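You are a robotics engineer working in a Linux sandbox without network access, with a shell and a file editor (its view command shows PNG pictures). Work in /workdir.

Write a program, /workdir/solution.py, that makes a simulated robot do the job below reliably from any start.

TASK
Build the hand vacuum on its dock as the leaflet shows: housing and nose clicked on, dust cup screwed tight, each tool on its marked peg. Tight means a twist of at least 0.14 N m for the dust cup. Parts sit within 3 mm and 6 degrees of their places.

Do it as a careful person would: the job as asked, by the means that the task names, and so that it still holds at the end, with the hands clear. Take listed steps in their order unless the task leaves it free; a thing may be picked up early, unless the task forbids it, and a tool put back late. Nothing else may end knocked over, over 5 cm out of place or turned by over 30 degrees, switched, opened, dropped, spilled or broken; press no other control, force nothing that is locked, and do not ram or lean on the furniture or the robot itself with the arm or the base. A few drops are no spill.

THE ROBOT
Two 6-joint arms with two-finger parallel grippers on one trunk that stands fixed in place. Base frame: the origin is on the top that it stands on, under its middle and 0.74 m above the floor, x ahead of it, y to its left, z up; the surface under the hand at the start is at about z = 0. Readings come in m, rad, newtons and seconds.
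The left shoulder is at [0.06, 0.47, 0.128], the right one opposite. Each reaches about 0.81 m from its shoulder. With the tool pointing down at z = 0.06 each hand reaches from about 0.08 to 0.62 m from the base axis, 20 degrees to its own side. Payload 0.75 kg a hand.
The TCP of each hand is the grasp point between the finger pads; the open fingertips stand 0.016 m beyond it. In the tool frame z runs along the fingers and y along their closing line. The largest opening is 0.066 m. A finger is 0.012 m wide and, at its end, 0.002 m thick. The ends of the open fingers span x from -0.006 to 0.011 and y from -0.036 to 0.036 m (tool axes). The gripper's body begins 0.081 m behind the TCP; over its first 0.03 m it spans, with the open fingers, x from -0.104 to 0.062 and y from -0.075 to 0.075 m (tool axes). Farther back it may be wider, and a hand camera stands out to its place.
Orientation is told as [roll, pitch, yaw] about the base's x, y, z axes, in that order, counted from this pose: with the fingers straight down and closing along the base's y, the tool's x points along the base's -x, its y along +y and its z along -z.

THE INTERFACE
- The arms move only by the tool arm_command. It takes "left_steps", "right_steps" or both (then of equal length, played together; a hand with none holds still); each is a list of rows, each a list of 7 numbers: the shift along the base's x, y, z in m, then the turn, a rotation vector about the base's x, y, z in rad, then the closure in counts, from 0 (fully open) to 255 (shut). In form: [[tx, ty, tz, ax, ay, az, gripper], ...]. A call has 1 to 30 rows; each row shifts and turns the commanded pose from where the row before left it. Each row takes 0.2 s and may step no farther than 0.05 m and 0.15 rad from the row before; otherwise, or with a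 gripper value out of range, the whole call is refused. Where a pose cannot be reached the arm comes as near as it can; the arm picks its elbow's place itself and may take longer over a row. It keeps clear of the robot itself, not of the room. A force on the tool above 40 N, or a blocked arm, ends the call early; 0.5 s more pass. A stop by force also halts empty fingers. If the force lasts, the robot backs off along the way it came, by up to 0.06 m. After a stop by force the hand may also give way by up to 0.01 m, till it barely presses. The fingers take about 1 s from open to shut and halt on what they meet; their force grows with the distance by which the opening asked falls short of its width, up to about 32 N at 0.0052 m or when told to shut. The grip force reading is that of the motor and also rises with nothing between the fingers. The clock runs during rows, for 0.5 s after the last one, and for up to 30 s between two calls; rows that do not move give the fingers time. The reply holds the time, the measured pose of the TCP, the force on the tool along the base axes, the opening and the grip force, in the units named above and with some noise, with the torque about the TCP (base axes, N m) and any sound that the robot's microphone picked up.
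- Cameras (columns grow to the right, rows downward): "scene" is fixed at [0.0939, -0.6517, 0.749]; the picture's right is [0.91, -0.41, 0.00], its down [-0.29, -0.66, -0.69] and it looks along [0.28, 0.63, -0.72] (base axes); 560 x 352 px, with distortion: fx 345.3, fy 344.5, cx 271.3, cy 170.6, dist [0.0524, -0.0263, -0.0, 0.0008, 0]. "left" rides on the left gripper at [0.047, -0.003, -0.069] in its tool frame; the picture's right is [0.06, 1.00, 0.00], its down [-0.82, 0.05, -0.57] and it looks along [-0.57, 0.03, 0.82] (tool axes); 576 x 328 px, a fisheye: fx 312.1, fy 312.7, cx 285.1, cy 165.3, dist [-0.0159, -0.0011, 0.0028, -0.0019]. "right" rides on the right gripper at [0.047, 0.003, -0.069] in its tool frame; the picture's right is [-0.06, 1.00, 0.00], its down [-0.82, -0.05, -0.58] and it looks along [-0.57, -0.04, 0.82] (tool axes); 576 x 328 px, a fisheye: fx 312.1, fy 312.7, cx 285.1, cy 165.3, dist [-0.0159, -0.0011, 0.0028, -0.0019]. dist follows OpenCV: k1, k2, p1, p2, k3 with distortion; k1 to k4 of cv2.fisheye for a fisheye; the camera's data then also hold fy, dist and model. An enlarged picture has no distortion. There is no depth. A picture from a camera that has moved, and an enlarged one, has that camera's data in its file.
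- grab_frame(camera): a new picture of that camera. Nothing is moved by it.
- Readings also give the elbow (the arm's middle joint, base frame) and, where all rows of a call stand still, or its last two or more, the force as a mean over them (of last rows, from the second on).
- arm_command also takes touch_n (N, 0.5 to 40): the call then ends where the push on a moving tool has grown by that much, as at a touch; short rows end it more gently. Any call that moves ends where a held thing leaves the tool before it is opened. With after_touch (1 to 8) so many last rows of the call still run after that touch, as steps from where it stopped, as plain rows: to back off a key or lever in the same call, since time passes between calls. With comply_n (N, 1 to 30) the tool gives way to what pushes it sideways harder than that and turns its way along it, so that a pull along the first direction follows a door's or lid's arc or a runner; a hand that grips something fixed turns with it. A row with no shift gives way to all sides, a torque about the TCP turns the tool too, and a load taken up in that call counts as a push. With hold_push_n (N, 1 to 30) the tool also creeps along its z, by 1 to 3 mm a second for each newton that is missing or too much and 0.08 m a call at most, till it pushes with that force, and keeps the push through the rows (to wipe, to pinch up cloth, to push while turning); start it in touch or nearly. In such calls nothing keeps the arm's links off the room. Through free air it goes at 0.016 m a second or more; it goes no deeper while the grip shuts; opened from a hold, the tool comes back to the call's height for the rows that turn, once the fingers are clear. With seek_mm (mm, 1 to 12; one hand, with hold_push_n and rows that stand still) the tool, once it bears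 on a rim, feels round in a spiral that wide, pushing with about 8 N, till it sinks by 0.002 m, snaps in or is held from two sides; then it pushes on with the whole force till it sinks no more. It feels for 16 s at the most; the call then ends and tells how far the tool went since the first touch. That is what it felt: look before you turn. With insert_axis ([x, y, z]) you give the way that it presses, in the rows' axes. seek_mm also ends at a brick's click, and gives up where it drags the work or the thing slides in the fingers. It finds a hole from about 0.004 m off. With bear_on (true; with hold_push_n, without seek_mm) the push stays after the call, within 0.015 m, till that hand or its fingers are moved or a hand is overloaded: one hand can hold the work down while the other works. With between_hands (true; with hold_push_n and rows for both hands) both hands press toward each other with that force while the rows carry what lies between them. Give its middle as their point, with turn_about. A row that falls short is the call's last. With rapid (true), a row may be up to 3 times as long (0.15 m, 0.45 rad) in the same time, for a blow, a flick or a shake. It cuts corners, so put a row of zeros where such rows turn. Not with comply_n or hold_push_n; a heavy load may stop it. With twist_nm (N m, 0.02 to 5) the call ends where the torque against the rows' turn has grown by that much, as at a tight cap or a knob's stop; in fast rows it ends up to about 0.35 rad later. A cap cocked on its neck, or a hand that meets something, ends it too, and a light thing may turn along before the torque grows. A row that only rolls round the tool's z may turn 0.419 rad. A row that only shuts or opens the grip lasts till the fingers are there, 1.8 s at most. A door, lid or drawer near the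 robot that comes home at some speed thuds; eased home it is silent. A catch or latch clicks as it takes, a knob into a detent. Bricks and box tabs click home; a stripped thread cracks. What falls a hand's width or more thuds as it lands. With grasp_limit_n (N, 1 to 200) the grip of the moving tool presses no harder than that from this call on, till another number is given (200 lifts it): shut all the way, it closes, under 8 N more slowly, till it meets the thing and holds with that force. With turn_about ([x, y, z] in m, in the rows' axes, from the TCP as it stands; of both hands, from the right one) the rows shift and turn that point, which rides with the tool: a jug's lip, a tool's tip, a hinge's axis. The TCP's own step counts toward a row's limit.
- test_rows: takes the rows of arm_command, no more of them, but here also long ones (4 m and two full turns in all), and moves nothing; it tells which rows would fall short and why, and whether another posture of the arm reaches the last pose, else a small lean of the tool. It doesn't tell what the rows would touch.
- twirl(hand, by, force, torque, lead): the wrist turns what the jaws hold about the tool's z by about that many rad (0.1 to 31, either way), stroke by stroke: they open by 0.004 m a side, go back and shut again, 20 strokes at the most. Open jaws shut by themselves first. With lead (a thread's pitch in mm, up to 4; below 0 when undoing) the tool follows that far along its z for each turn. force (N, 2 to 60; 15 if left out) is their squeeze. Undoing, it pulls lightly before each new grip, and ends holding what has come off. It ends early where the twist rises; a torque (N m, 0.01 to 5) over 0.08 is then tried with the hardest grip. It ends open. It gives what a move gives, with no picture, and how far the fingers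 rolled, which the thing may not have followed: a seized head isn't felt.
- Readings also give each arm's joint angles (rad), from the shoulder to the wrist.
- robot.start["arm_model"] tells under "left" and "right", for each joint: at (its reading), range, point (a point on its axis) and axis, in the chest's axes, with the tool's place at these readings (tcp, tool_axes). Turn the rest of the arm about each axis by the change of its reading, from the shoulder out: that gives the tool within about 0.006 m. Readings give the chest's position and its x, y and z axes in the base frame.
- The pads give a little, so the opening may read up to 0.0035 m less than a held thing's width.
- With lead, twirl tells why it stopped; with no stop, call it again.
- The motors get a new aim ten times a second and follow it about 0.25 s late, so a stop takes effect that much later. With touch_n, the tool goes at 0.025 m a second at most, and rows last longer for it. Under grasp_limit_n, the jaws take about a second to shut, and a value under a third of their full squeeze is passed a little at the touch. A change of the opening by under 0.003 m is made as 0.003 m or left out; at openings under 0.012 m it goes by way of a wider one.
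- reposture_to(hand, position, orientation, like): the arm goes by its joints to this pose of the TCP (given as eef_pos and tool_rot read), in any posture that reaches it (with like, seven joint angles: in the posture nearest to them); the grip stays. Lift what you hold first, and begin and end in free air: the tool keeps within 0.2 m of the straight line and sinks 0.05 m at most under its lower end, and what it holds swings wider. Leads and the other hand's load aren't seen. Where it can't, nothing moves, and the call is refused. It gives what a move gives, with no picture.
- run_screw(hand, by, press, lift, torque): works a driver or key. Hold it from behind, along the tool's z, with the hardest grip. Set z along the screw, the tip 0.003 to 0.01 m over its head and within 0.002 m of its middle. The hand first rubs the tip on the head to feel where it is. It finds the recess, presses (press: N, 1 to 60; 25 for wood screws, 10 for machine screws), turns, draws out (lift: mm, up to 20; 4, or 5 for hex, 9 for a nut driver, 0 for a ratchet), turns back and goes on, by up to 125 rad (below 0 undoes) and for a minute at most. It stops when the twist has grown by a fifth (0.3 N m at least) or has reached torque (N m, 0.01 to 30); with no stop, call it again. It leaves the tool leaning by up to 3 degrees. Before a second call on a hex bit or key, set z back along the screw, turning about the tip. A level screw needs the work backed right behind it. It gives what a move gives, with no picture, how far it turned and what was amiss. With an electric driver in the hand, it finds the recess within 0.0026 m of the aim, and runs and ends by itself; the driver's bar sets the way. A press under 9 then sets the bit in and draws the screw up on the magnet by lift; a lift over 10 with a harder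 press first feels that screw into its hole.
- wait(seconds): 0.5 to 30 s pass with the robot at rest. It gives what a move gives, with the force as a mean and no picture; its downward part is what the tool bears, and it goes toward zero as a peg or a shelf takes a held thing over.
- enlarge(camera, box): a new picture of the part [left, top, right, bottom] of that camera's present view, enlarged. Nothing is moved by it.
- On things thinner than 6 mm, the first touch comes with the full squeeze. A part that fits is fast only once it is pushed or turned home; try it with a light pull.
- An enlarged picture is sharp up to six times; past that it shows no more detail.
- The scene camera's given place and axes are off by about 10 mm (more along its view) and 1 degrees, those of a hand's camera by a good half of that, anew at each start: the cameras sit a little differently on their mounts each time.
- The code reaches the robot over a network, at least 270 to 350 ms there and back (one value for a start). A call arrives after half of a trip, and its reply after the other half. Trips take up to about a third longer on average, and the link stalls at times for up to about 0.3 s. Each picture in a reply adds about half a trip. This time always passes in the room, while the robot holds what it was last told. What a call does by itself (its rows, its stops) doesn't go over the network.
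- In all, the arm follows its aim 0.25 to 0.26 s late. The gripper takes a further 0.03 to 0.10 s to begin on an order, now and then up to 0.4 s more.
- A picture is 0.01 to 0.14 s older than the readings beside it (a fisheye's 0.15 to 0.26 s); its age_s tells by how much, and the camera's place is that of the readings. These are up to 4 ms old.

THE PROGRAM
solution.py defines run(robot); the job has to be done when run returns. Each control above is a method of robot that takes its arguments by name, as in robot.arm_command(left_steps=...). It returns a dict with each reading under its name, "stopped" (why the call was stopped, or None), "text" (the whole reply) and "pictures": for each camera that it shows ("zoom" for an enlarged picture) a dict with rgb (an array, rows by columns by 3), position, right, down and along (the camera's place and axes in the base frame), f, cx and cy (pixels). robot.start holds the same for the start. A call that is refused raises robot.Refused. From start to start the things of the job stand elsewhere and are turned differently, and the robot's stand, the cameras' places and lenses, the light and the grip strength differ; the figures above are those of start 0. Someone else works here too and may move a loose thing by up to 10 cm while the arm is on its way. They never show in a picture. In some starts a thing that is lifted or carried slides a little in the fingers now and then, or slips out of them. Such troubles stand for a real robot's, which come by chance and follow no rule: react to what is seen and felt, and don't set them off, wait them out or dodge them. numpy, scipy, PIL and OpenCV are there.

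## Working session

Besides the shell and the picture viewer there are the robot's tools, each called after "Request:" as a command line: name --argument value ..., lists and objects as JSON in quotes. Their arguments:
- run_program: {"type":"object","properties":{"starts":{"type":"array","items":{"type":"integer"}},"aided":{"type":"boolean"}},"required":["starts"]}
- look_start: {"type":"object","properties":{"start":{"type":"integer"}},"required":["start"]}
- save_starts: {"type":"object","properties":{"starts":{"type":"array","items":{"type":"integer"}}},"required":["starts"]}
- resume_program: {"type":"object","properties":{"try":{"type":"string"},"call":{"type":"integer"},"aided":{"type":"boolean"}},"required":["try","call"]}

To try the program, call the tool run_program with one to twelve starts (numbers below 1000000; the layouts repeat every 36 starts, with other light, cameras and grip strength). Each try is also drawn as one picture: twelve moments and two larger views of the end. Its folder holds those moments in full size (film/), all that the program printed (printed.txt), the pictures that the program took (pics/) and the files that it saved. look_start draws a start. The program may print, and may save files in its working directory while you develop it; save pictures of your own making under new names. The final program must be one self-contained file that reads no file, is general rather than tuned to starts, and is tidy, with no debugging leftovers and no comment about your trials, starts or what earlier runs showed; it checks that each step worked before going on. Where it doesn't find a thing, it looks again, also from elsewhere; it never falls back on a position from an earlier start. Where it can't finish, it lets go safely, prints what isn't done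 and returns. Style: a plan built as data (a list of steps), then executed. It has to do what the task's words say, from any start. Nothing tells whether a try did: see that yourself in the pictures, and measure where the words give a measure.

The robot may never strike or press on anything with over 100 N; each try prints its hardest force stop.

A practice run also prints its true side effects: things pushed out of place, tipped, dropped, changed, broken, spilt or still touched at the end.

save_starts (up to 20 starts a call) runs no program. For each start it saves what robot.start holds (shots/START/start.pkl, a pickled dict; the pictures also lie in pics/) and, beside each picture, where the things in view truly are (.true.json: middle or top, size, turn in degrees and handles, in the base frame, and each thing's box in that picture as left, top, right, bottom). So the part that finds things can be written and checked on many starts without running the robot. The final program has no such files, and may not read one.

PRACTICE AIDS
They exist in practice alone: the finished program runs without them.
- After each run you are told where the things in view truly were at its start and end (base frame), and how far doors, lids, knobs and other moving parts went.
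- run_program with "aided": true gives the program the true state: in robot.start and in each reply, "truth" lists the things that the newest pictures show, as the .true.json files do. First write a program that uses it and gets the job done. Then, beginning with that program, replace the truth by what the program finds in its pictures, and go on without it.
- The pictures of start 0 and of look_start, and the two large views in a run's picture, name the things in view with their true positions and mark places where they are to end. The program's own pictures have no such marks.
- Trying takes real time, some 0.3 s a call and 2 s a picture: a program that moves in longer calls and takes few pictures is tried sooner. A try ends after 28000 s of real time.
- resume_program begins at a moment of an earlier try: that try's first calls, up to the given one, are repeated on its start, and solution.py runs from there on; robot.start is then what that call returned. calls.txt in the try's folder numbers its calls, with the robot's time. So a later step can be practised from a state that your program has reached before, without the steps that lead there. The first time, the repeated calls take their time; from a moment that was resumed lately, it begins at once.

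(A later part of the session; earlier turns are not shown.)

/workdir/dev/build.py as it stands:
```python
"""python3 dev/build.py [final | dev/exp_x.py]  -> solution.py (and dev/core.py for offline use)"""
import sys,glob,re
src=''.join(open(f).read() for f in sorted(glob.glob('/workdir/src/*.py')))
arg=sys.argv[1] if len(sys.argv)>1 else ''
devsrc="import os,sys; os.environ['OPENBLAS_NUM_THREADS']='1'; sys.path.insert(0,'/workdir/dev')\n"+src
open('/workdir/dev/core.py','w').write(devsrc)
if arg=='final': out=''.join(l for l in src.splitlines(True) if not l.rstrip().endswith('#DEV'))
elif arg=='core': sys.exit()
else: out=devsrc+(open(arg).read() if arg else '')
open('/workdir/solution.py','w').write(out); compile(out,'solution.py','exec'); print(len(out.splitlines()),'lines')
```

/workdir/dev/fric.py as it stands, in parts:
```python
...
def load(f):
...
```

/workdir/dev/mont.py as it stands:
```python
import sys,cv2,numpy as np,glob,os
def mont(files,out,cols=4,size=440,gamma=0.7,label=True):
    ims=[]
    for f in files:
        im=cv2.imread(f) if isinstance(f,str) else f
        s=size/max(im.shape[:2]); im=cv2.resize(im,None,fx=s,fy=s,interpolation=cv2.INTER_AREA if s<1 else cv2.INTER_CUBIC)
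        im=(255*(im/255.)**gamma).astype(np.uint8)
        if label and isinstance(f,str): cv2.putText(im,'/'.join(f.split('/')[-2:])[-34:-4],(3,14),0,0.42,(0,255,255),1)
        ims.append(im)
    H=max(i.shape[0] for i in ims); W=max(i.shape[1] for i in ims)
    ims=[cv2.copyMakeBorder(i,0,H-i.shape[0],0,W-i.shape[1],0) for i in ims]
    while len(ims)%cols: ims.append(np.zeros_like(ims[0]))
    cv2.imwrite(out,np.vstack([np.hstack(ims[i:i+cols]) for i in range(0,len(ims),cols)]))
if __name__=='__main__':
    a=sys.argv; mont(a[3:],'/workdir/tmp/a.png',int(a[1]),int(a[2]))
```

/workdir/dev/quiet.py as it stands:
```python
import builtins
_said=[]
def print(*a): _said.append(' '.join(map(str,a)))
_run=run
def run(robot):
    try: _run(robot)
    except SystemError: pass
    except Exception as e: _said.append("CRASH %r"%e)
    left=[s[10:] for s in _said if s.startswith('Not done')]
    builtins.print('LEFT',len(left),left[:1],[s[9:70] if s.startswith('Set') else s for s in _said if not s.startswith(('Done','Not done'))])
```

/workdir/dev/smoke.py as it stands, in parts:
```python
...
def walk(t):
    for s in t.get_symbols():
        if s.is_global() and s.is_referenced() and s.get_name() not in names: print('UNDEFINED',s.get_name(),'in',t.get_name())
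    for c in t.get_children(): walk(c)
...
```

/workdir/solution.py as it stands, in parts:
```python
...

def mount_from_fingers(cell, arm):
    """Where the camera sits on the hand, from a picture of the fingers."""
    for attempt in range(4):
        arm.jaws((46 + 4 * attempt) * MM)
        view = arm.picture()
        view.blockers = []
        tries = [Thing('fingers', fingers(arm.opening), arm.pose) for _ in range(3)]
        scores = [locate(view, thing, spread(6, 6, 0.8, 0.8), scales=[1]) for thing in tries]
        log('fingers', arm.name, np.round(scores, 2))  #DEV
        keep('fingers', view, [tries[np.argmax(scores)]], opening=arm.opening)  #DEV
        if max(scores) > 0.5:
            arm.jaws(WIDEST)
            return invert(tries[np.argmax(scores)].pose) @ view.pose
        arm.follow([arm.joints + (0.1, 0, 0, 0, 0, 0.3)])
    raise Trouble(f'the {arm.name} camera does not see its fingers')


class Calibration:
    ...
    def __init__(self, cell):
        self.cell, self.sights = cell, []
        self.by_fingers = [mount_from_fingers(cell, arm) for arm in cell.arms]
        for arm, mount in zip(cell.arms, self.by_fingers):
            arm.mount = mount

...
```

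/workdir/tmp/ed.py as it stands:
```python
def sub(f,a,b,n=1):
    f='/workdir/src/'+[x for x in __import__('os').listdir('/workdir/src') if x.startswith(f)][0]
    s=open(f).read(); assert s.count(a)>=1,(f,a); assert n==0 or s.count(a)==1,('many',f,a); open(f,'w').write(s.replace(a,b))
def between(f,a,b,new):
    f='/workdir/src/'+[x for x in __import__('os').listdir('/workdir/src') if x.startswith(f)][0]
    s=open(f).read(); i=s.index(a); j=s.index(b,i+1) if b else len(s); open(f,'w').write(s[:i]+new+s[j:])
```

```bash
cd /workdir; python3 dev/build.py final; python3 - <<'EOF'
import ast,re,collections
s=open('solution.py').read(); t=ast.parse(s)
names=collections.Counter(re.findall(r'[A-Za-z_]\w*',s))
for n in ast.walk(t):
    if isinstance(n,(ast.FunctionDef,ast.ClassDef)) and names[n.name]<2: print('unused def',n.name)
    if isinstance(n,(ast.Import,ast.ImportFrom)):
        for a in n.names:
            if names[a.asname or a.name.split('.')[-1]]<2: print('unused import',a.name)
for n in t.body:
    if isinstance(n,ast.Assign):
        for x in ast.walk(n.targets[0]):
            if isinstance(x,ast.Name) and names[x.id]<2: print('unused const',x.id)
for f in ast.walk(t):
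    if isinstance(f,ast.FunctionDef):
        st={x.id for x in ast.walk(f) if isinstance(x,ast.Name) and isinstance(x.ctx,ast.Store)}|{a.arg for a in f.args.args}
        ld={x.id for x in ast.walk(f) if isinstance(x,ast.Name) and isinstance(x.ctx,ast.Load)}
        u=st-ld-{'_','self'}
        if u: print('unused in',f.name,u)
L=[len(l) for l in s.splitlines()]; print(len(L),max(L),[sum(x>k for x in L) for k in (100,110,115,120)])
for i,l in enumerate(s.splitlines()):
    if len(l)>118: print(i+1,len(l),l.strip()[:90])
print(re.findall(r'\b(?:dev|log\(|keep\(|open\(|truth)\b.*',s)[:5])
EOF
grep -n "#" solution.py | cut -c1-170
```

```text
2367 lines
unused def __str__
unused in mount_from_fingers {'cell'}
unused in edges {'eye'}
unused in survey {'step'}
unused in secure {'step'}
2367 119 [106, 28, 10, 0]
498 119 [(6.5, 0), (17.4, 0), (18.6, 1.1), (18.6, 20.9), (17.4, 22), (5.5, 22), (5.5, 1.1)], [('ye
2179 119 """Whether two pictures show the part in its place, where it may be so many mm higher or l
2244 119 leeways = {name: leeway(self.things[name], self.things['board']) for name in self.loose if
['log(self.rgb.astype(np.float32) + 25), (0, 0), 1.0)', 'log(self.rgb.astype(np.float32) + 8), (0, 0), 1.0)[::2, ::2]']
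46:# ---------------------------------------------------------------- geometry
139:# ---------------------------------------------------------------- kinematics
193:# ---------------------------------------------------------------- shapes
194:# A shape tells, in its own frame, which edges an eye sees (as points and tangents),
195:# which points it hides from an eye, and how far points are from it.
197:PAINTS = {  # ranges of brightness, red over green, green over blue (logarithms, 0 is the board), roughness
206:SOFTNESS = 0.15, 0.02, 0.04, 0.2  # of these ranges' ends
445:# The gripper, in the tool frame. A finger's y counts from its inner face.
448:                 (-58, -28, 28, 6, 29), (-76, -20, 20, 6, 29)]  # z, range of x, range of y
473:# The dock: its origin is on the board, its x runs from the socket to the pegs.
486:# The parts stand on z = 0. Each has its rings, and paints from one height to another, out to a radius.
519:SOFT = {'foam filter': 2}  # N of grip for what gives between the fingers
520:LYING = dict(zip(PARTS, (90, 87, 90, 90, 93, 90, 90, 116, 94, 87, 100)))  # degrees from upright
523:# ---------------------------------------------------------------- pictures
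525:WELL_MET, MET = 0.36, 0.24  # share of a thing's edges that a picture shows: beyond doubt, and enough
769:        unsure = unsure * (1, 1, 1, 1, 1, 0.05)  # its spin shows only from above
781:# ---------------------------------------------------------------- an arm
783:STIFFNESS = np.array([100.0, 228, 187, 102, 131, 33])  # N m per rad
784:FRICTION = np.array([4.3, 10, 8, 1.2, 1.3, 5]) * 1e-3  # rad that a joint trails its aim
785:STICKING = np.array([6, 8, 8, 0, 0, 12]) * 1e-3  # rad below which a step is lost, or jumps
786:SAG = np.array([0, 0.04, 0.025, 0.058, 0.035, 0])  # rad that the arm's weight takes per m of lever
787:LEVERS = np.array([0.55, 0.55, 0.45, 0.25, 0.25, 0.12])  # m that the hand sweeps per rad
803:        self.claimed = np.zeros((0, 6))  # postures that the other arm must leave room for
973:# ---------------------------------------------------------------- the room and ways through it
979:RUN_UP = 50 * MM  # straight way of the fingers to a grip and away from it
980:FAR, CRUISING = 0.03, 0.095  # room that is plenty; height that clears whatever stands on the board
1166:# ---------------------------------------------------------------- calibration
1246:# ---------------------------------------------------------------- finding things
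1486:# ---------------------------------------------------------------- choosing grips
1488:# Where a part may be held: at what height, how wide it is there, how far toward the
1489:# fingertips its axis lies, and for the flat nozzles from what side (degrees).
1503:LEDGES = {'motor housing': (48, 44), 'dust cup': (75, 24), 'nose cone': (22, 19)}  # height, and the width above it
1504:TILTS = np.r_[-165:181:15, -52.5, 52.5]  # degrees between the fingers and the part's downward axis
1506:SHUT = 4 * MM  # opening of fingers that push
1619:Move = namedtuple('Move', 'cost arm grip place')  # no place: straight into the assembly
1637:    to_go = costs(thing.at(seat), rise, upright).min(2) + liking  # for each arm and kind of grip
1711:# ---------------------------------------------------------------- looking
1714:STEEP, FLAT = np.arange(0.6, 1.5, 0.12), np.arange(0.3, 1.0, 0.15)  # elevations of a camera
1715:NEAR, HIGH = (0.19, 0.23, 0.28, 0.34), (0.42, 0.46, 0.38, 0.34, 0.3)  # its distances, the best first
1881:# ---------------------------------------------------------------- taking and leaving
1883:STRIDE = 10 * MM  # shorter steps get lost in the joints' friction
1884:BEARING = 5  # N by which the load on the tool grows where a part is set on something
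1885:TIGHT = 0.26  # N m of twist as the wrists read it, which is up to 0.08 too much
2041:# ---------------------------------------------------------------- the job
2049:    place: tuple = (0, 0, 0)  # of the part's foot, in the frame of the base
2050:    depth: float = 0  # how far over its place the part first meets the assembly
2051:    rest: float = 0  # how far over its place it may come to rest before it is clicked or screwed home
2052:    drop: float = 0  # how far over its place the fingers must let it go
2090:TOWER = list(PUTTING)[:8]  # the parts of the vacuum itself, from the bottom up
2092:ROLL = 20 * MM  # how far a lying part may roll by itself
2093:HEADROOM, HOVER = 22 * MM, 11 * MM  # heights over the assembly at which a part arrives and is lined up
2148:    # ------------------------------------------------------------ the assembly as it is seen
2192:        slope = -0.6 if shape.round else -0.9  # of the line of sight
2228:    # ------------------------------------------------------------ the actions
```

```bash
cd /workdir/tmp; cat > e1.py <<'EOF'
from ed import *
sub('f','def mount_from_fingers(cell, arm):','def mount_from_fingers(arm):')
sub('f','mount_from_fingers(cell, arm) for','mount_from_fingers(arm) for')
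EOF
python3 e1.py; cd ..; python3 dev/build.py final; head -20 dev/smoke.py; python3 dev/smoke.py | tail -8; (cd dev; python3 dry.py 17 31 | cut -c1-250); python3 dev/build.py final; grep -c "DEV\|hooks" solution.py; cp solution.py tmp/final_v1.py
```

```text
2367 lines
"""real vision on recorded pictures + undefined-name check"""
from data import *
import core,ast,builtins,symtable
src=open('/workdir/dev/core.py').read(); names=set(dir(core))|set(dir(builtins))
def walk(t):
    for s in t.get_symbols():
        if s.is_global() and s.is_referenced() and s.get_name() not in names: print('UNDEFINED',s.get_name(),'in',t.get_name())
    for c in t.get_children(): walk(c)
walk(symtable.symtable(src,'core','exec'))
R='/workdir/runs/017_start73/'
for pat,shape in (('fingers',None),('dock',DOCK),('take_slot_nozzle',PARTS['slot nozzle']),('hand_slot_nozzle',PARTS['slot nozzle']),('hand_foam_filter',PARTS['foam filter'])):
    v=load_view(sorted(glob.glob(R+'v*_%s.pkl'%pat))[0]); n,P=list(v.d['things'].items())[0]
    if shape is None: shape=fingers(v.d['opening']); v.blockers=[]
    print(pat,round(locate(v,Thing(n,shape,P),spread(2,2,1,1)),2),end='; ')
print()
UNDEFINED x0 in top
UNDEFINED x1 in top
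UNDEFINED y0 in top
UNDEFINED y1 in top
UNDEFINED box in top
UNDEFINED place in top
UNDEFINED step in top
fingers 0.71; dock 0.54; take_slot_nozzle 0.61; hand_slot_nozzle 0.56; hand_foam_filter 0.31; 
17 {} batt:l15(0.3) fan :l30(0.3) moto:l52(0.4)[l15 0.1] foam:l0(0.5) plea:l30(0.0) mesh:l30(0.0) dust:r52(0.1)[r75 0.1][l0 by 90 0.9] nose:r52(0.2)[l15 0.1] slot:r45(0.1) dust:r30(0.0) wide:r30(0.0) | left 0 cpu 10 s, robot 705 s, 104 pics
31 {} batt:l30(0.2) fan :l52(0.1) moto:l45(0.0)[r15 0.1] foam:l30(0.7) plea:l30(0.0) mesh:r30(0.2) dust:r45(0.1)[l75 0.1][r15 by 120 0.8] nose:r30(0.0)[r15 0.1] slot:r45(0.1) dust:r30(0.1) wide:r60>r15(0.2) | left 0 cpu 11 s, robot 744 s, 109 pics
2367 lines
0
```

```bash
cd /workdir; python3 - <<'EOF'
import symtable,builtins,runpy
g=runpy.run_path('solution.py'); names=set(g)|set(dir(builtins))
def walk(t):
    for s in t.get_symbols():
        if s.is_global() and s.is_referenced() and s.get_name() not in names and t.get_name()!='top': print('UNDEFINED',s.get_name(),'in',t.get_name())
    for c in t.get_children(): walk(c)
walk(symtable.symtable(open('solution.py').read(),'s','exec')); print('ok')
EOF
```

```text
ok
```

Request:
run_program --starts '[161,162,163,164,165,166,167,168,174,175,177,178]'

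```text
start 161: the program ran to its end; ended at 1106 s after 550 calls; force stops 0; side effects: none; picture: runs/026_start161/film.png
truly, at the start (base frame, m): charging dock middle [0.311, 0.091, 0.029], turned -90.0 degrees; battery handle middle [0.222, 0.359, 0.047], turned 87.0 degrees; fan motor middle [0.245, 0.461, 0.032], turned -33.0 degrees; foam filter middle [0.443, 0.287, 0.023], turned 84.0 degrees; pleated filter middle [0.458, 0.438, 0.03], turned 45.0 degrees; mesh shroud middle [0.207, 0.074, 0.038], turned -149.0 degrees; slot nozzle middle [0.47, -0.01, 0.055], turned -24.0 degrees; dusting brush middle [0.337, -0.236, 0.038], turned -107.0 degrees; wide nozzle middle [0.485, -0.189, 0.041], turned 5.0 degrees; motor housing middle [0.327, 0.363, 0.037], turned -159.0 degrees; dust cup middle [0.248, -0.256, 0.037], turned 31.0 degrees; nose cone middle [0.46, -0.314, 0.026], turned -95.0 degrees; hand vacuum board middle [0.331, 0.091, 0.006], turned -90.0 degrees; hand vacuum leaflet middle [0.605, 0.07, 0.133], turned -90.0 degrees
truly, at the end (base frame, m): charging dock middle [0.311, 0.092, 0.029], turned -90.0 degrees; battery handle middle [0.312, 0.157, 0.063], turned 127.0 degrees; fan motor middle [0.311, 0.157, 0.106], turned 30.0 degrees; foam filter middle [0.311, 0.157, 0.145], turned 79.0 degrees; pleated filter middle [0.311, 0.157, 0.174], turned 108.0 degrees; mesh shroud middle [0.312, 0.157, 0.172], turned -121.0 degrees; slot nozzle middle [0.32, 0.09, 0.071], turned -89.0 degrees; dusting brush middle [0.319, 0.045, 0.054], turned -136.0 degrees; wide nozzle middle [0.319, 0.0, 0.057], turned 90.0 degrees; motor housing middle [0.312, 0.157, 0.127], turned 154.0 degrees; dust cup middle [0.312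, 0.157, 0.178], turned 99.0 degrees; nose cone middle [0.312, 0.157, 0.227], turned 30.0 degrees; hand vacuum board middle [0.331, 0.091, 0.006], turned -90.0 degrees
Done: find the dock and the parts
Done: keep the parts from rolling off the board
Done: put the battery handle on the dock
Done: put the fan motor on the battery handle
Done: put the motor housing on the battery handle
Done: click the motor housing home
Setback: the left arm was stopped: stopped in row 10 (left hand): the held thing left the tool; the commanded pose is now the measured one
Done: put the foam filter on the motor housing
Done: put the pleated filter on the motor housing
Done: put the mesh shroud on the motor housing
Done: put the dust cup on the motor housing
Done: screw the dust cup tight
Done: put the nose cone on the dust cup
Done: click the nose cone home
Done: put the slot nozzle on the dock
Done: put the dusting brush on the dock
Done: put the wide nozzle on the dock
Done: look over the work

start 162: the program ran to its end; ended at 1097 s after 538 calls; force stops 0; side effects: none; picture: runs/026_start162/film.png
truly, at the start (base frame, m): charging dock middle [0.309, -0.085, 0.029], turned -94.0 degrees; battery handle middle [0.205, 0.301, 0.047], turned 163.0 degrees; fan motor middle [0.179, 0.085, 0.032], turned 176.0 degrees; foam filter middle [0.427, 0.062, 0.023], turned 161.0 degrees; pleated filter middle [0.454, 0.234, 0.03], turned -36.0 degrees; mesh shroud middle [0.204, 0.015, 0.038], turned 146.0 degrees; slot nozzle middle [0.448, -0.07, 0.055], turned 164.0 degrees; dusting brush middle [0.479, -0.307, 0.038], turned -105.0 degrees; wide nozzle middle [0.423, -0.306, 0.041], turned -12.0 degrees; motor housing middle [0.328, 0.338, 0.037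], turned 30.0 degrees; dust cup middle [0.251, -0.346, 0.037], turned 153.0 degrees; nose cone middle [0.309, -0.27, 0.03], turned -148.0 degrees; hand vacuum board middle [0.335, -0.03, 0.006], turned -90.0 degrees; hand vacuum leaflet middle [0.605, -0.03, 0.133], turned -90.0 degrees
truly, at the end (base frame, m): charging dock middle [0.309, -0.085, 0.029], turned -94.0 degrees; battery handle middle [0.314, -0.02, 0.063], turned -153.0 degrees; fan motor middle [0.314, -0.02, 0.106], turned 150.0 degrees; foam filter middle [0.314, -0.02, 0.145], turned 178.0 degrees; pleated filter middle [0.314, -0.02, 0.174], turned -113.0 degrees; mesh shroud middle [0.313, -0.02, 0.172], turned 130.0 degrees; slot nozzle middle [0.317, -0.087, 0.071], turned 86.0 degrees; dusting brush middle [0.313, -0.132, 0.054], turned -78.0 degrees; wide nozzle middle [0.311, -0.178, 0.057], turned 86.0 degrees; motor housing middle [0.314, -0.02, 0.127], turned 49.0 degrees; dust cup middle [0.314, -0.02, 0.178], turned 75.0 degrees; nose cone middle [0.314, -0.02, 0.227], turned -127.0 degrees
Done: find the dock and the parts
Done: keep the parts from rolling off the board
Done: put the battery handle on the dock
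Done: put the fan motor on the battery handle
Done: put the motor housing on the battery handle
Done: click the motor housing home
Done: put the foam filter on the motor housing
Done: put the pleated filter on the motor housing
Done: put the mesh shroud on the motor housing
Done: put the dust cup on the motor housing
Done: screw the dust cup tight
Setback: the right arm was stopped: stopped in row 4 (right hand): the held thing left the tool; the commanded pose is now the measured one
Done: put the nose cone on the dust cup
Done: click the nose cone home
Done: put the slot nozzle on the dock
Done: put the dusting brush on the dock
Done: put the wide nozzle on the dock
Done: look over the work

start 163: the program ran to its end; ended at 1094 s after 536 calls; force stops 0; side effects: none; picture: runs/026_start163/film.png
truly, at the start (base frame, m): charging dock middle [0.315, -0.03, 0.029], turned -90.0 degrees; battery handle middle [0.25, 0.141, 0.047], turned -162.0 degrees; fan motor middle [0.269, 0.263, 0.032], turned 171.0 degrees; foam filter middle [0.453, 0.024, 0.023], turned -104.0 degrees; pleated filter middle [0.328, 0.229, 0.03], turned 41.0 degrees; mesh shroud middle [0.182, -0.132, 0.038], turned -84.0 degrees; slot nozzle middle [0.423, -0.144, 0.055], turned 165.0 degrees; dusting brush middle [0.491, -0.283, 0.038], turned -135.0 degrees; wide nozzle middle [0.534, -0.346, 0.012], turned -2.0 degrees; motor housing middle [0.345, 0.346, 0.037], turned 158.0 degrees; dust cup middle [0.212, -0.353, 0.037], turned 160.0 degrees; nose cone middle [0.36, -0.361, 0.03], turned 28.0 degrees; hand vacuum board middle [0.335, -0.03, 0.006], turned -90.0 degrees; hand vacuum leaflet middle [0.605, -0.03, 0.133], turned -90.0 degrees
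truly, at the end (base frame, m): charging dock middle [0.315, -0.03, 0.029], turned -90.0 degrees; battery handle middle [0.314, 0.035, 0.063], turned 154.0 degrees; fan motor middle [0.314, 0.035, 0.106], turned -163.0 degrees; pleated filter middle [0.314, 0.035, 0.174], turned -13.0 degrees; mesh shroud middle [0.314, 0.035, 0.172], turned -26.0 degrees; slot nozzle middle [0.323, -0.031, 0.071], turned -88.0 degrees; dusting brush middle [0.323, -0.076, 0.054], turned -119.0 degrees; wide nozzle middle [0.323, -0.121, 0.057], turned -90.0 degrees; motor housing middle [0.314, 0.035, 0.127], turned 158.0 degrees; dust cup middle [0.314, 0.035, 0.178], turned 139.0 degrees; nose cone middle [0.314, 0.035, 0.227], turned 8.0 degrees
Done: find the dock and the parts
Done: keep the parts from rolling off the board
Done: put the battery handle on the dock
Done: put the fan motor on the battery handle
Done: put the motor housing on the battery handle
Done: click the motor housing home
Done: put the foam filter on the motor housing
Done: put the pleated filter on the motor housing
Done: put the mesh shroud on the motor housing
Done: put the dust cup on the motor housing
Done: screw the dust cup tight
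Done: put the nose cone on the dust cup
Done: click the nose cone home
Done: put the slot nozzle on the dock
Done: put the dusting brush on the dock
Done: put the wide nozzle on the dock
Done: look over the work

start 164: the program ran to its end; ended at 1016 s after 514 calls; force stops 0; side effects: none; picture: runs/026_start164/film.png
truly, at the start (base frame, m): charging dock middle [0.315, -0.03, 0.029], turned -90.0 degrees; battery handle middle [0.185, 0.253, 0.047], turned -108.0 degrees; fan motor middle [0.262, 0.274, 0.032], turned 77.0 degrees; foam filter middle [0.398, 0.04, 0.023], turned -5.0 degrees; pleated filter middle [0.374, 0.22, 0.03], turned -40.0 degrees; mesh shroud middle [0.194, -0.057, 0.038], turned -101.0 degrees; slot nozzle middle [0.407, -0.202, 0.055], turned -60.0 degrees; dusting brush middle [0.306, -0.288, 0.038], turned -147.0 degrees; wide nozzle middle [0.476, -0.334, 0.041], turned 98.0 degrees; motor housing middle [0.375, 0.341, 0.037], turned -154.0 degrees; dust cup middle [0.215, -0.293, 0.037], turned 118.0 degrees; nose cone middle [0.508, -0.397, 0.026], turned 129.0 degrees; hand vacuum board middle [0.335, -0.03, 0.006], turned -90.0 degrees; hand vacuum leaflet middle [0.608, -0.021, 0.133], turned -90.0 degrees
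truly, at the end (base frame, m): charging dock middle [0.315, -0.03, 0.029], turned -90.0 degrees; battery handle middle [0.315, 0.036, 0.063], turned -171.0 degrees; fan motor middle [0.314, 0.036, 0.106], turned 103.0 degrees; foam filter middle [0.315, 0.035, 0.145], turned -19.0 degrees; pleated filter middle [0.315, 0.035, 0.174], turned -41.0 degrees; mesh shroud middle [0.315, 0.036, 0.172], turned -84.0 degrees; slot nozzle middle [0.323, -0.032, 0.071], turned -91.0 degrees; dusting brush middle [0.323, -0.076, 0.054], turned -157.0 degrees; wide nozzle middle [0.324, -0.121, 0.057], turned 89.0 degrees; motor housing middle [0.315, 0.036, 0.127], turned 158.0 degrees; dust cup middle [0.315, 0.036, 0.178], turned 37.0 degrees; nose cone middle [0.315, 0.036, 0.227], turned -158.0 degrees
Done: find the dock and the parts
Done: keep the parts from rolling off the board
Done: put the battery handle on the dock
Done: put the fan motor on the battery handle
Done: put the motor housing on the battery handle
Done: click the motor housing home
Done: put the foam filter on the motor housing
Done: put the pleated filter on the motor housing
Done: put the mesh shroud on the motor housing
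Done: put the dust cup on the motor housing
Done: screw the dust cup tight
Done: put the nose cone on the dust cup
Done: click the nose cone home
Done: put the slot nozzle on the dock
Done: put the dusting brush on the dock
Done: put the wide nozzle on the dock
Done: look over the work

start 165: the program ran to its end; ended at 1085 s after 542 calls; force stops 0; side effects: none; picture: runs/026_start165/film.png
truly, at the start (base frame, m): charging dock middle [0.308, -0.02, 0.029], turned -90.0 degrees; battery handle middle [0.207, 0.14, 0.047], turned -83.0 degrees; fan motor middle [0.132, 0.26, 0.02], turned 92.0 degrees; foam filter middle [0.431, 0.051, 0.023], turned 165.0 degrees; pleated filter middle [0.456, 0.304, 0.03], turned 55.0 degrees; mesh shroud middle [0.216, -0.106, 0.038], turned -126.0 degrees; slot nozzle middle [0.308, -0.226, 0.055], turned 24.0 degrees; dusting brush middle [0.395, -0.409, 0.038], turned 48.0 degrees; wide nozzle middle [0.479, -0.372, 0.041], turned -52.0 degrees; motor housing middle [0.287, 0.282, 0.037], turned -130.0 degrees; dust cup middle [0.201, -0.354, 0.037], turned -74.0 degrees; nose cone middle [0.443, -0.275, 0.03], turned -85.0 degrees; hand vacuum board middle [0.328, -0.02, 0.006], turned -90.0 degrees; hand vacuum leaflet middle [0.605, -0.03, 0.133], turned -90.0 degrees
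truly, at the end (base frame, m): charging dock middle [0.308, -0.02, 0.029], turned -90.0 degrees; battery handle middle [0.308, 0.044, 0.063], turned -71.0 degrees; fan motor middle [0.309, 0.044, 0.106], turned 179.0 degrees; foam filter middle [0.309, 0.044, 0.145], turned 138.0 degrees; pleated filter middle [0.309, 0.044, 0.174], turned -9.0 degrees; mesh shroud middle [0.309, 0.044, 0.172], turned -101.0 degrees; slot nozzle middle [0.315, -0.022, 0.071], turned 90.0 degrees; dusting brush middle [0.316, -0.067, 0.054], turned -103.0 degrees; wide nozzle middle [0.317, -0.112, 0.057], turned 90.0 degrees; motor housing middle [0.308, 0.044, 0.127], turned 162.0 degrees; dust cup middle [0.308, 0.044, 0.178], turned 9.0 degrees; nose cone middle [0.308, 0.044, 0.227], turned -107.0 degrees
Done: find the dock and the parts
Done: keep the parts from rolling off the board
Done: put the battery handle on the dock
Done: put the fan motor on the battery handle
Done: put the motor housing on the battery handle
Done: click the motor housing home
Setback: the foam filter or its place is not where it should be seen
Done: put the pleated filter on the motor housing
Done: put the mesh shroud on the motor housing
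Done: put the dust cup on the motor housing
Done: screw the dust cup tight
Done: put the nose cone on the dust cup
Done: click the nose cone home
Done: put the slot nozzle on the dock
Done: put the dusting brush on the dock
Done: put the wide nozzle on the dock
Done: look over the work

start 166: the program ran to its end; ended at 1169 s after 589 calls; force stops 0; side effects: none; picture: runs/026_start166/film.png
truly, at the start (base frame, m): charging dock middle [0.403, -0.07, 0.029], turned -83.0 degrees; battery handle middle [0.221, 0.071, 0.047], turned 30.0 degrees; fan motor middle [0.212, -0.099, 0.032], turned -9.0 degrees; foam filter middle [0.401, 0.186, 0.023], turned -157.0 degrees; pleated filter middle [0.439, 0.278, 0.03], turned -81.0 degrees; mesh shroud middle [0.209, -0.189, 0.038], turned 114.0 degrees; slot nozzle middle [0.312, -0.139, 0.055], turned -177.0 degrees; dusting brush middle [0.286, -0.048, 0.038], turned -163.0 degrees; wide nozzle middle [0.439, -0.465, 0.012], turned -80.0 degrees; motor housing middle [0.354, 0.293, 0.037], turned -93.0 degrees; dust cup middle [0.198, -0.281, 0.037], turned -110.0 degrees; nose cone middle [0.286, -0.382, 0.03], turned -13.0 degrees; hand vacuum board middle [0.335, -0.03, 0.006], turned -90.0 degrees; hand vacuum leaflet middle [0.609, -0.061, 0.133], turned -91.0 degrees
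truly, at the end (base frame, m): charging dock middle [0.403, -0.07, 0.029], turned -83.0 degrees; battery handle middle [0.395, -0.006, 0.063], turned 3.0 degrees; fan motor middle [0.395, -0.006, 0.106], turned 23.0 degrees; foam filter middle [0.394, -0.006, 0.145], turned -148.0 degrees; pleated filter middle [0.394, -0.006, 0.174], turned -158.0 degrees; mesh shroud middle [0.395, -0.006, 0.172], turned 56.0 degrees; slot nozzle middle [0.411, -0.071, 0.071], turned -82.0 degrees; dusting brush middle [0.417, -0.116, 0.054], turned -66.0 degrees; wide nozzle middle [0.423, -0.16, 0.057], turned -83.0 degrees; motor housing middle [0.395, -0.006, 0.127], turned 163.0 degrees; dust cup middle [0.395, -0.006, 0.178], turned 52.0 degrees; nose cone middle [0.395, -0.006, 0.227], turned 107.0 degrees
Done: find the dock and the parts
Done: keep the parts from rolling off the board
Done: put the battery handle on the dock
Done: put the fan motor on the battery handle
Done: put the motor housing on the battery handle
Done: click the motor housing home
Done: put the foam filter on the motor housing
Done: put the pleated filter on the motor housing
Done: put the mesh shroud on the motor housing
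Done: put the dust cup on the motor housing
Done: screw the dust cup tight
Done: put the nose cone on the dust cup
Done: click the nose cone home
Done: put the slot nozzle on the dock
Done: put the dusting brush on the dock
Setback: the wide nozzle cannot be set down with this grip
Done: put the wide nozzle on the dock
Done: look over the work

start 167: the program ran to its end; ended at 1031 s after 531 calls; force stops 0; side effects: none; picture: runs/026_start167/film.png
truly, at the start (base frame, m): charging dock middle [0.315, -0.03, 0.029], turned -90.0 degrees; battery handle middle [0.185, 0.171, 0.047], turned -68.0 degrees; fan motor middle [0.206, 0.284, 0.032], turned 80.0 degrees; foam filter middle [0.43, -0.083, 0.023], turned -20.0 degrees; pleated filter middle [0.32, 0.335, 0.03], turned 172.0 degrees; mesh shroud middle [0.204, -0.111, 0.038], turned -47.0 degrees; slot nozzle middle [0.446, -0.015, 0.055], turned -156.0 degrees; dusting brush middle [0.419, -0.405, 0.038], turned 165.0 degrees; wide nozzle middle [0.355, -0.402, 0.041], turned 8.0 degrees; motor housing middle [0.316, 0.222, 0.037], turned -3.0 degrees; dust cup middle [0.208, -0.302, 0.037], turned -170.0 degrees; nose cone middle [0.508, -0.375, 0.026], turned 122.0 degrees; hand vacuum board middle [0.335, -0.03, 0.006], turned -90.0 degrees; hand vacuum leaflet middle [0.605, -0.03, 0.133], turned -90.0 degrees
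truly, at the end (base frame, m): charging dock middle [0.315, -0.03, 0.029], turned -90.0 degrees; battery handle middle [0.316, 0.034, 0.063], turned -93.0 degrees; fan motor middle [0.315, 0.034, 0.106], turned 121.0 degrees; foam filter middle [0.316, 0.035, 0.145], turned 33.0 degrees; pleated filter middle [0.316, 0.035, 0.174], turned -178.0 degrees; mesh shroud middle [0.316, 0.035, 0.172], turned -7.0 degrees; slot nozzle middle [0.322, -0.032, 0.071], turned -91.0 degrees; dusting brush middle [0.323, -0.077, 0.054], turned -173.0 degrees; wide nozzle middle [0.323, -0.122, 0.057], turned 90.0 degrees; motor housing middle [0.316, 0.034, 0.127], turned 30.0 degrees; dust cup middle [0.316, 0.034, 0.178], turned 119.0 degrees; nose cone middle [0.316, 0.034, 0.227], turned -163.0 degrees
Done: find the dock and the parts
Done: keep the parts from rolling off the board
Done: put the battery handle on the dock
Done: put the fan motor on the battery handle
Done: put the motor housing on the battery handle
Done: click the motor housing home
Done: put the foam filter on the motor housing
Done: put the pleated filter on the motor housing
Done: put the mesh shroud on the motor housing
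Done: put the dust cup on the motor housing
Done: screw the dust cup tight
Done: put the nose cone on the dust cup
Done: click the nose cone home
Done: put the slot nozzle on the dock
Done: put the dusting brush on the dock
Done: put the wide nozzle on the dock
Done: look over the work

start 168: the program ran to its end; ended at 2012 s after 1023 calls; force stops 0; side effects: none; picture: runs/026_start168/film.png
truly, at the start (base frame, m): charging dock middle [0.315, -0.03, 0.029], turned -90.0 degrees; battery handle middle [0.184, 0.218, 0.047], turned -45.0 degrees; fan motor middle [0.208, 0.021, 0.032], turned 72.0 degrees; foam filter middle [0.444, -0.023, 0.023], turned 70.0 degrees; pleated filter middle [0.411, 0.289, 0.03], turned -124.0 degrees; mesh shroud middle [0.207, -0.119, 0.038], turned -122.0 degrees; slot nozzle middle [0.477, -0.09, 0.055], turned -22.0 degrees; dusting brush middle [0.402, -0.312, 0.038], turned 118.0 degrees; wide nozzle middle [0.32, -0.261, 0.041], turned -173.0 degrees; motor housing middle [0.328, 0.203, 0.037], turned 35.0 degrees; dust cup middle [0.23, -0.334, 0.037], turned -18.0 degrees; nose cone middle [0.51, -0.392, 0.026], turned 89.0 degrees; hand vacuum board middle [0.335, -0.03, 0.006], turned -90.0 degrees; hand vacuum leaflet middle [0.612, -0.015, 0.133], turned -90.0 degrees
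truly, at the end (base frame, m): charging dock middle [0.315, -0.029, 0.029], turned -90.0 degrees; battery handle middle [0.315, 0.035, 0.063], turned -81.0 degrees; fan motor middle [0.316, 0.035, 0.106], turned 43.0 degrees; pleated filter middle [0.315, 0.035, 0.174], turned -144.0 degrees; mesh shroud middle [0.315, 0.036, 0.172], turned -136.0 degrees; slot nozzle middle [0.322, -0.031, 0.071], turned 91.0 degrees; dusting brush middle [0.323, -0.076, 0.054], turned 156.0 degrees; wide nozzle middle [0.323, -0.122, 0.057], turned -88.0 degrees; motor housing middle [0.315, 0.035, 0.127], turned 55.0 degrees; dust cup middle [0.315, 0.035, 0.178], turned 140.0 degrees; nose cone middle [0.315, 0.035, 0.227], turned 180.0 degrees
Done: find the dock and the parts
Done: keep the parts from rolling off the board
Done: put the battery handle on the dock
Done: put the fan motor on the battery handle
Done: put the motor housing on the battery handle
Done: click the motor housing home
Setback: the foam filter or its place is not where it should be seen
Done: put the pleated filter on the motor housing
Done: put the mesh shroud on the motor housing
Setback: the dust cup has slid too far in the fingers
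Setback: the dust cup has slid too far in the fingers
Done: put the dust cup on the motor housing
Done: screw the dust cup tight
Done: put the nose cone on the dust cup
Done: click the nose cone home
Done: put the slot nozzle on the dock
Done: put the dusting brush on the dock
Setback: the wide nozzle is nowhere to be seen
Done: put the wide nozzle on the dock
Done: look over the work

start 174: the program ran to its end; ended at 989 s after 495 calls; force stops 0; side effects: none; picture: runs/026_start174/film.png
truly, at the start (base frame, m): charging dock middle [0.306, -0.026, 0.029], turned -90.0 degrees; battery handle middle [0.216, 0.218, 0.047], turned 180.0 degrees; fan motor middle [0.195, 0.288, 0.032], turned 65.0 degrees; foam filter middle [0.405, 0.067, 0.023], turned -23.0 degrees; pleated filter middle [0.443, 0.223, 0.03], turned 28.0 degrees; mesh shroud middle [0.21, -0.131, 0.038], turned 22.0 degrees; slot nozzle middle [0.448, -0.049, 0.055], turned 60.0 degrees; dusting brush middle [0.429, -0.354, 0.038], turned 138.0 degrees; wide nozzle middle [0.299, -0.291, 0.041], turned -25.0 degrees; motor housing middle [0.314, 0.34, 0.037], turned -114.0 degrees; dust cup middle [0.234, -0.365, 0.037], turned 164.0 degrees; nose cone middle [0.419, -0.283, 0.03], turned 144.0 degrees; hand vacuum board middle [0.326, -0.026, 0.006], turned -90.0 degrees; hand vacuum leaflet middle [0.61, -0.033, 0.133], turned -89.0 degrees
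truly, at the end (base frame, m): charging dock middle [0.306, -0.026, 0.029], turned -90.0 degrees; battery handle middle [0.305, 0.039, 0.063], turned -141.0 degrees; fan motor middle [0.305, 0.039, 0.106], turned 112.0 degrees; foam filter middle [0.305, 0.039, 0.145], turned -22.0 degrees; pleated filter middle [0.305, 0.039, 0.174], turned 21.0 degrees; mesh shroud middle [0.305, 0.039, 0.172], turned 113.0 degrees; slot nozzle middle [0.314, -0.027, 0.071], turned 89.0 degrees; dusting brush middle [0.314, -0.073, 0.054], turned 158.0 degrees; wide nozzle middle [0.315, -0.118, 0.057], turned 90.0 degrees; motor housing middle [0.305, 0.039, 0.127], turned 167.0 degrees; dust cup middle [0.305, 0.039, 0.178], turned 120.0 degrees; nose cone middle [0.305, 0.039, 0.227], turned 144.0 degrees
Done: find the dock and the parts
Done: keep the parts from rolling off the board
Done: put the battery handle on the dock
Done: put the fan motor on the battery handle
Done: put the motor housing on the battery handle
Done: click the motor housing home
Done: put the foam filter on the motor housing
Done: put the pleated filter on the motor housing
Done: put the mesh shroud on the motor housing
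Done: put the dust cup on the motor housing
Done: screw the dust cup tight
Done: put the nose cone on the dust cup
Done: click the nose cone home
Done: put the slot nozzle on the dock
Done: put the dusting brush on the dock
Done: put the wide nozzle on the dock
Done: look over the work

start 175: the program ran to its end; ended at 1527 s after 764 calls; force stops 0; side effects: none; picture: runs/026_start175/film.png
truly, at the start (base frame, m): charging dock middle [0.371, -0.056, 0.029], turned 2.0 degrees; battery handle middle [0.186, 0.285, 0.047], turned 4.0 degrees; fan motor middle [0.131, 0.071, 0.019], turned 71.0 degrees; foam filter middle [0.379, 0.131, 0.023], turned 48.0 degrees; pleated filter middle [0.428, 0.202, 0.03], turned 54.0 degrees; mesh shroud middle [0.258, -0.404, 0.038], turned -82.0 degrees; slot nozzle middle [0.433, -0.19, 0.055], turned 3.0 degrees; dusting brush middle [0.381, -0.418, 0.038], turned -29.0 degrees; wide nozzle middle [0.527, -0.355, 0.012], turned -10.0 degrees; motor housing middle [0.359, 0.354, 0.037], turned 154.0 degrees; dust cup middle [0.185, -0.274, 0.037], turned 152.0 degrees; nose cone middle [0.29, -0.237, 0.03], turned -116.0 degrees; hand vacuum board middle [0.335, -0.03, 0.006], turned -90.0 degrees; hand vacuum leaflet middle [0.605, -0.03, 0.133], turned -90.0 degrees
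truly, at the end (base frame, m): charging dock middle [0.371, -0.056, 0.029], turned 3.0 degrees; battery handle middle [0.306, -0.06, 0.063], turned -78.0 degrees; foam filter middle [0.305, -0.059, 0.145], turned -38.0 degrees; pleated filter middle [0.305, -0.059, 0.174], turned -38.0 degrees; mesh shroud middle [0.305, -0.059, 0.172], turned -107.0 degrees; slot nozzle middle [0.373, -0.049, 0.071], turned -178.0 degrees; dusting brush middle [0.417, -0.047, 0.054], turned 14.0 degrees; wide nozzle middle [0.463, -0.043, 0.057], turned 2.0 degrees; motor housing middle [0.306, -0.06, 0.127], turned 25.0 degrees; dust cup middle [0.306, -0.06, 0.178], turned -62.0 degrees; nose cone middle [0.306, -0.06, 0.227], turned -143.0 degrees
Done: find the dock and the parts
Done: keep the parts from rolling off the board
Done: put the battery handle on the dock
Done: put the fan motor on the battery handle
Done: put the motor housing on the battery handle
Done: click the motor housing home
Done: put the foam filter on the motor housing
Done: put the pleated filter on the motor housing
Done: put the mesh shroud on the motor housing
Done: put the dust cup on the motor housing
Done: screw the dust cup tight
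Done: put the nose cone on the dust cup
Done: click the nose cone home
Setback: the right arm was stopped: stopped in row 5 (right hand): the held thing left the tool; the commanded pose is now the measured one
Setback: the slot nozzle is nowhere to be seen
Done: put the slot nozzle on the dock
Done: put the dusting brush on the dock
Done: put the wide nozzle on the dock
Done: look over the work

start 177: the program ran to its end; ended at 1099 s after 546 calls; force stops 0; side effects: none; picture: runs/026_start177/film.png
truly, at the start (base frame, m): charging dock middle [0.377, -0.046, 0.029], turned -95.0 degrees; battery handle middle [0.213, -0.044, 0.047], turned -86.0 degrees; fan motor middle [0.231, 0.253, 0.032], turned -138.0 degrees; foam filter middle [0.322, 0.162, 0.023], turned -107.0 degrees; pleated filter middle [0.349, 0.336, 0.03], turned 38.0 degrees; mesh shroud middle [0.213, -0.115, 0.038], turned -11.0 degrees; slot nozzle middle [0.326, -0.224, 0.055], turned 91.0 degrees; dusting brush middle [0.365, -0.416, 0.038], turned 111.0 degrees; wide nozzle middle [0.469, -0.362, 0.041], turned -126.0 degrees; motor housing middle [0.481, 0.277, 0.037], turned 109.0 degrees; dust cup middle [0.231, -0.292, 0.037], turned 82.0 degrees; nose cone middle [0.286, -0.43, 0.027], turned 75.0 degrees; hand vacuum board middle [0.335, -0.03, 0.006], turned -90.0 degrees; hand vacuum leaflet middle [0.605, -0.03, 0.133], turned -90.0 degrees
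truly, at the end (base frame, m): charging dock middle [0.377, -0.046, 0.029], turned -94.0 degrees; battery handle middle [0.382, 0.018, 0.063], turned -61.0 degrees; fan motor middle [0.382, 0.019, 0.106], turned -83.0 degrees; foam filter middle [0.383, 0.018, 0.145], turned -17.0 degrees; pleated filter middle [0.383, 0.018, 0.174], turned -49.0 degrees; mesh shroud middle [0.383, 0.018, 0.172], turned 6.0 degrees; slot nozzle middle [0.385, -0.049, 0.071], turned 89.0 degrees; dusting brush middle [0.382, -0.093, 0.054], turned -108.0 degrees; wide nozzle middle [0.378, -0.138, 0.057], turned -94.0 degrees; motor housing middle [0.382, 0.018, 0.127], turned 9.0 degrees; dust cup middle [0.382, 0.018, 0.178], turned 14.0 degrees; nose cone middle [0.382, 0.018, 0.227], turned -123.0 degrees
Done: find the dock and the parts
Done: keep the parts from rolling off the board
Done: put the battery handle on the dock
Done: put the fan motor on the battery handle
Done: put the motor housing on the battery handle
Done: click the motor housing home
Done: put the foam filter on the motor housing
Done: put the pleated filter on the motor housing
Done: put the mesh shroud on the motor housing
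Done: put the dust cup on the motor housing
Done: screw the dust cup tight
Done: put the nose cone on the dust cup
Done: click the nose cone home
Done: put the slot nozzle on the dock
Done: put the dusting brush on the dock
Done: put the wide nozzle on the dock
Done: look over the work

start 178: the program ran to its end; ended at 1002 s after 533 calls; force stops 0; side effects: none; picture: runs/026_start178/film.png
truly, at the start (base frame, m): charging dock middle [0.312, -0.014, 0.029], turned -90.0 degrees; battery handle middle [0.12, 0.173, 0.025], turned -95.0 degrees; fan motor middle [0.275, 0.155, 0.032], turned 11.0 degrees; foam filter middle [0.433, 0.176, 0.023], turned 77.0 degrees; pleated filter middle [0.316, 0.222, 0.03], turned 146.0 degrees; mesh shroud middle [0.215, -0.18, 0.038], turned 89.0 degrees; slot nozzle middle [0.464, -0.025, 0.055], turned -47.0 degrees; dusting brush middle [0.435, -0.34, 0.038], turned 166.0 degrees; wide nozzle middle [0.459, -0.4, 0.041], turned -112.0 degrees; motor housing middle [0.399, 0.34, 0.037], turned -131.0 degrees; dust cup middle [0.223, -0.378, 0.037], turned -1.0 degrees; nose cone middle [0.349, -0.277, 0.03], turned 80.0 degrees; hand vacuum board middle [0.332, -0.014, 0.006], turned -90.0 degrees; hand vacuum leaflet middle [0.605, -0.03, 0.133], turned -90.0 degrees
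truly, at the end (base frame, m): charging dock middle [0.312, -0.014, 0.029], turned -90.0 degrees; battery handle middle [0.311, 0.051, 0.063], turned 16.0 degrees; fan motor middle [0.311, 0.051, 0.106], turned -29.0 degrees; foam filter middle [0.311, 0.052, 0.145], turned 8.0 degrees; pleated filter middle [0.311, 0.051, 0.174], turned 152.0 degrees; mesh shroud middle [0.311, 0.051, 0.172], turned 31.0 degrees; slot nozzle middle [0.319, -0.016, 0.071], turned 88.0 degrees; dusting brush middle [0.32, -0.062, 0.054], turned -82.0 degrees; wide nozzle middle [0.32, -0.106, 0.057], turned -90.0 degrees; motor housing middle [0.311, 0.051, 0.127], turned 80.0 degrees; dust cup middle [0.311, 0.051, 0.178], turned 97.0 degrees; nose cone middle [0.311, 0.051, 0.227], turned 170.0 degrees
Done: find the dock and the parts
Done: keep the parts from rolling off the board
Done: put the battery handle on the dock
Done: put the fan motor on the battery handle
Done: put the motor housing on the battery handle
Done: click the motor housing home
Done: put the foam filter on the motor housing
Done: put the pleated filter on the motor housing
Done: put the mesh shroud on the motor housing
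Done: put the dust cup on the motor housing
Done: screw the dust cup tight
Done: put the nose cone on the dust cup
Done: click the nose cone home
Done: put the slot nozzle on the dock
Done: put the dusting brush on the dock
Done: put the wide nozzle on the dock
Done: look over the work
```

```bash
cd /workdir; ls runs/026_start168 | head; ls runs/026_start168/pics | wc -l; ls runs/026_start168/pics | sed -n '100,104p'; cat runs/026_start168/pics/$(ls runs/026_start168/pics | grep json | sed -n 50p) | head -c 700; echo; head -5 runs/026_start168/calls.txt; cat runs/026_start168/printed.txt | head -3
```

```text
calls.txt
film
film.png
pics
printed.txt
solution.py
718
1025_zoom.png
1027_zoom.json
1027_zoom.png
1029_zoom.json
1029_zoom.png
{"position": [0.1859, -0.5022, 0.4085], "right": [-0.3174, 0.9457, 0.0699], "down": [0.8145, 0.2341, 0.5309], "along": [0.4858, 0.2255, -0.8445], "f": 436.7, "cx": 287.8, "cy": 290.6, "age_s": 0.224}
1 0.9 s reposture_to
2 3.9 s arm_command
3 5.1 s reposture_to
4 8.0 s arm_command
5 9.4 s arm_command
Done: find the dock and the parts
Done: keep the parts from rolling off the board
Done: put the battery handle on the dock
```

View /workdir/runs/026_start168/film.png

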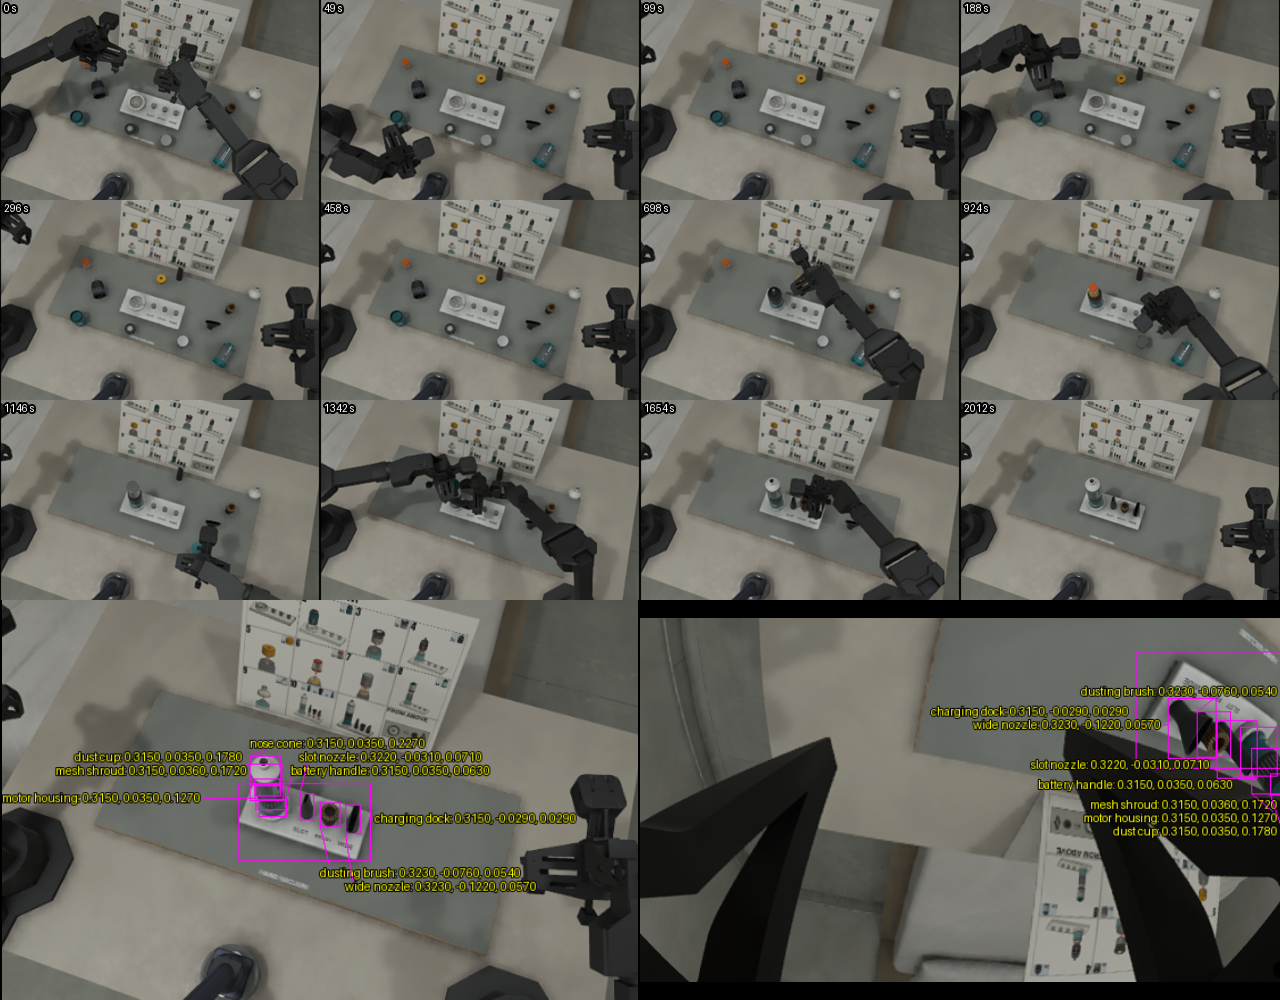

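```bash
cd /workdir; cat > dev/pics_at.py <<'EOF'
"""python3 dev/pics_at.py RUN x y z maxdist [first last] -> pictures that look at the point"""
import sys,glob,json,numpy as np
run=sys.argv[1]; p=np.array(sys.argv[2:5],float); far=float(sys.argv[5]); out=[]
for f in sorted(glob.glob(f'/workdir/runs/{run}/pics/*_zoom.json'),key=lambda f:int(f.split('/')[-1].split('_')[0])):
    d=json.load(open(f)); v=p-d['position']; z=v@d['along']; u=np.array([v@d['right'],v@d['down']])/z*d['f']+(d['cx'],d['cy'])
    if 0<z<far and abs(u-288).max()<170 and d['f']>500: out.append(f[:-4]+'png')
print(' '.join(out))
EOF
L=$(python3 dev/pics_at.py 026_start168 0.32 -0.261 0.041 0.3); echo $L | sed 's#/workdir/runs/026_start168/pics/##g'; python3 dev/mont.py 5 260 $(echo $L | tr ' ' '\n' | head -20)
```

```text
919_zoom.png 921_zoom.png 927_zoom.png 929_zoom.png 1035_zoom.png 1037_zoom.png 1040_zoom.png
```

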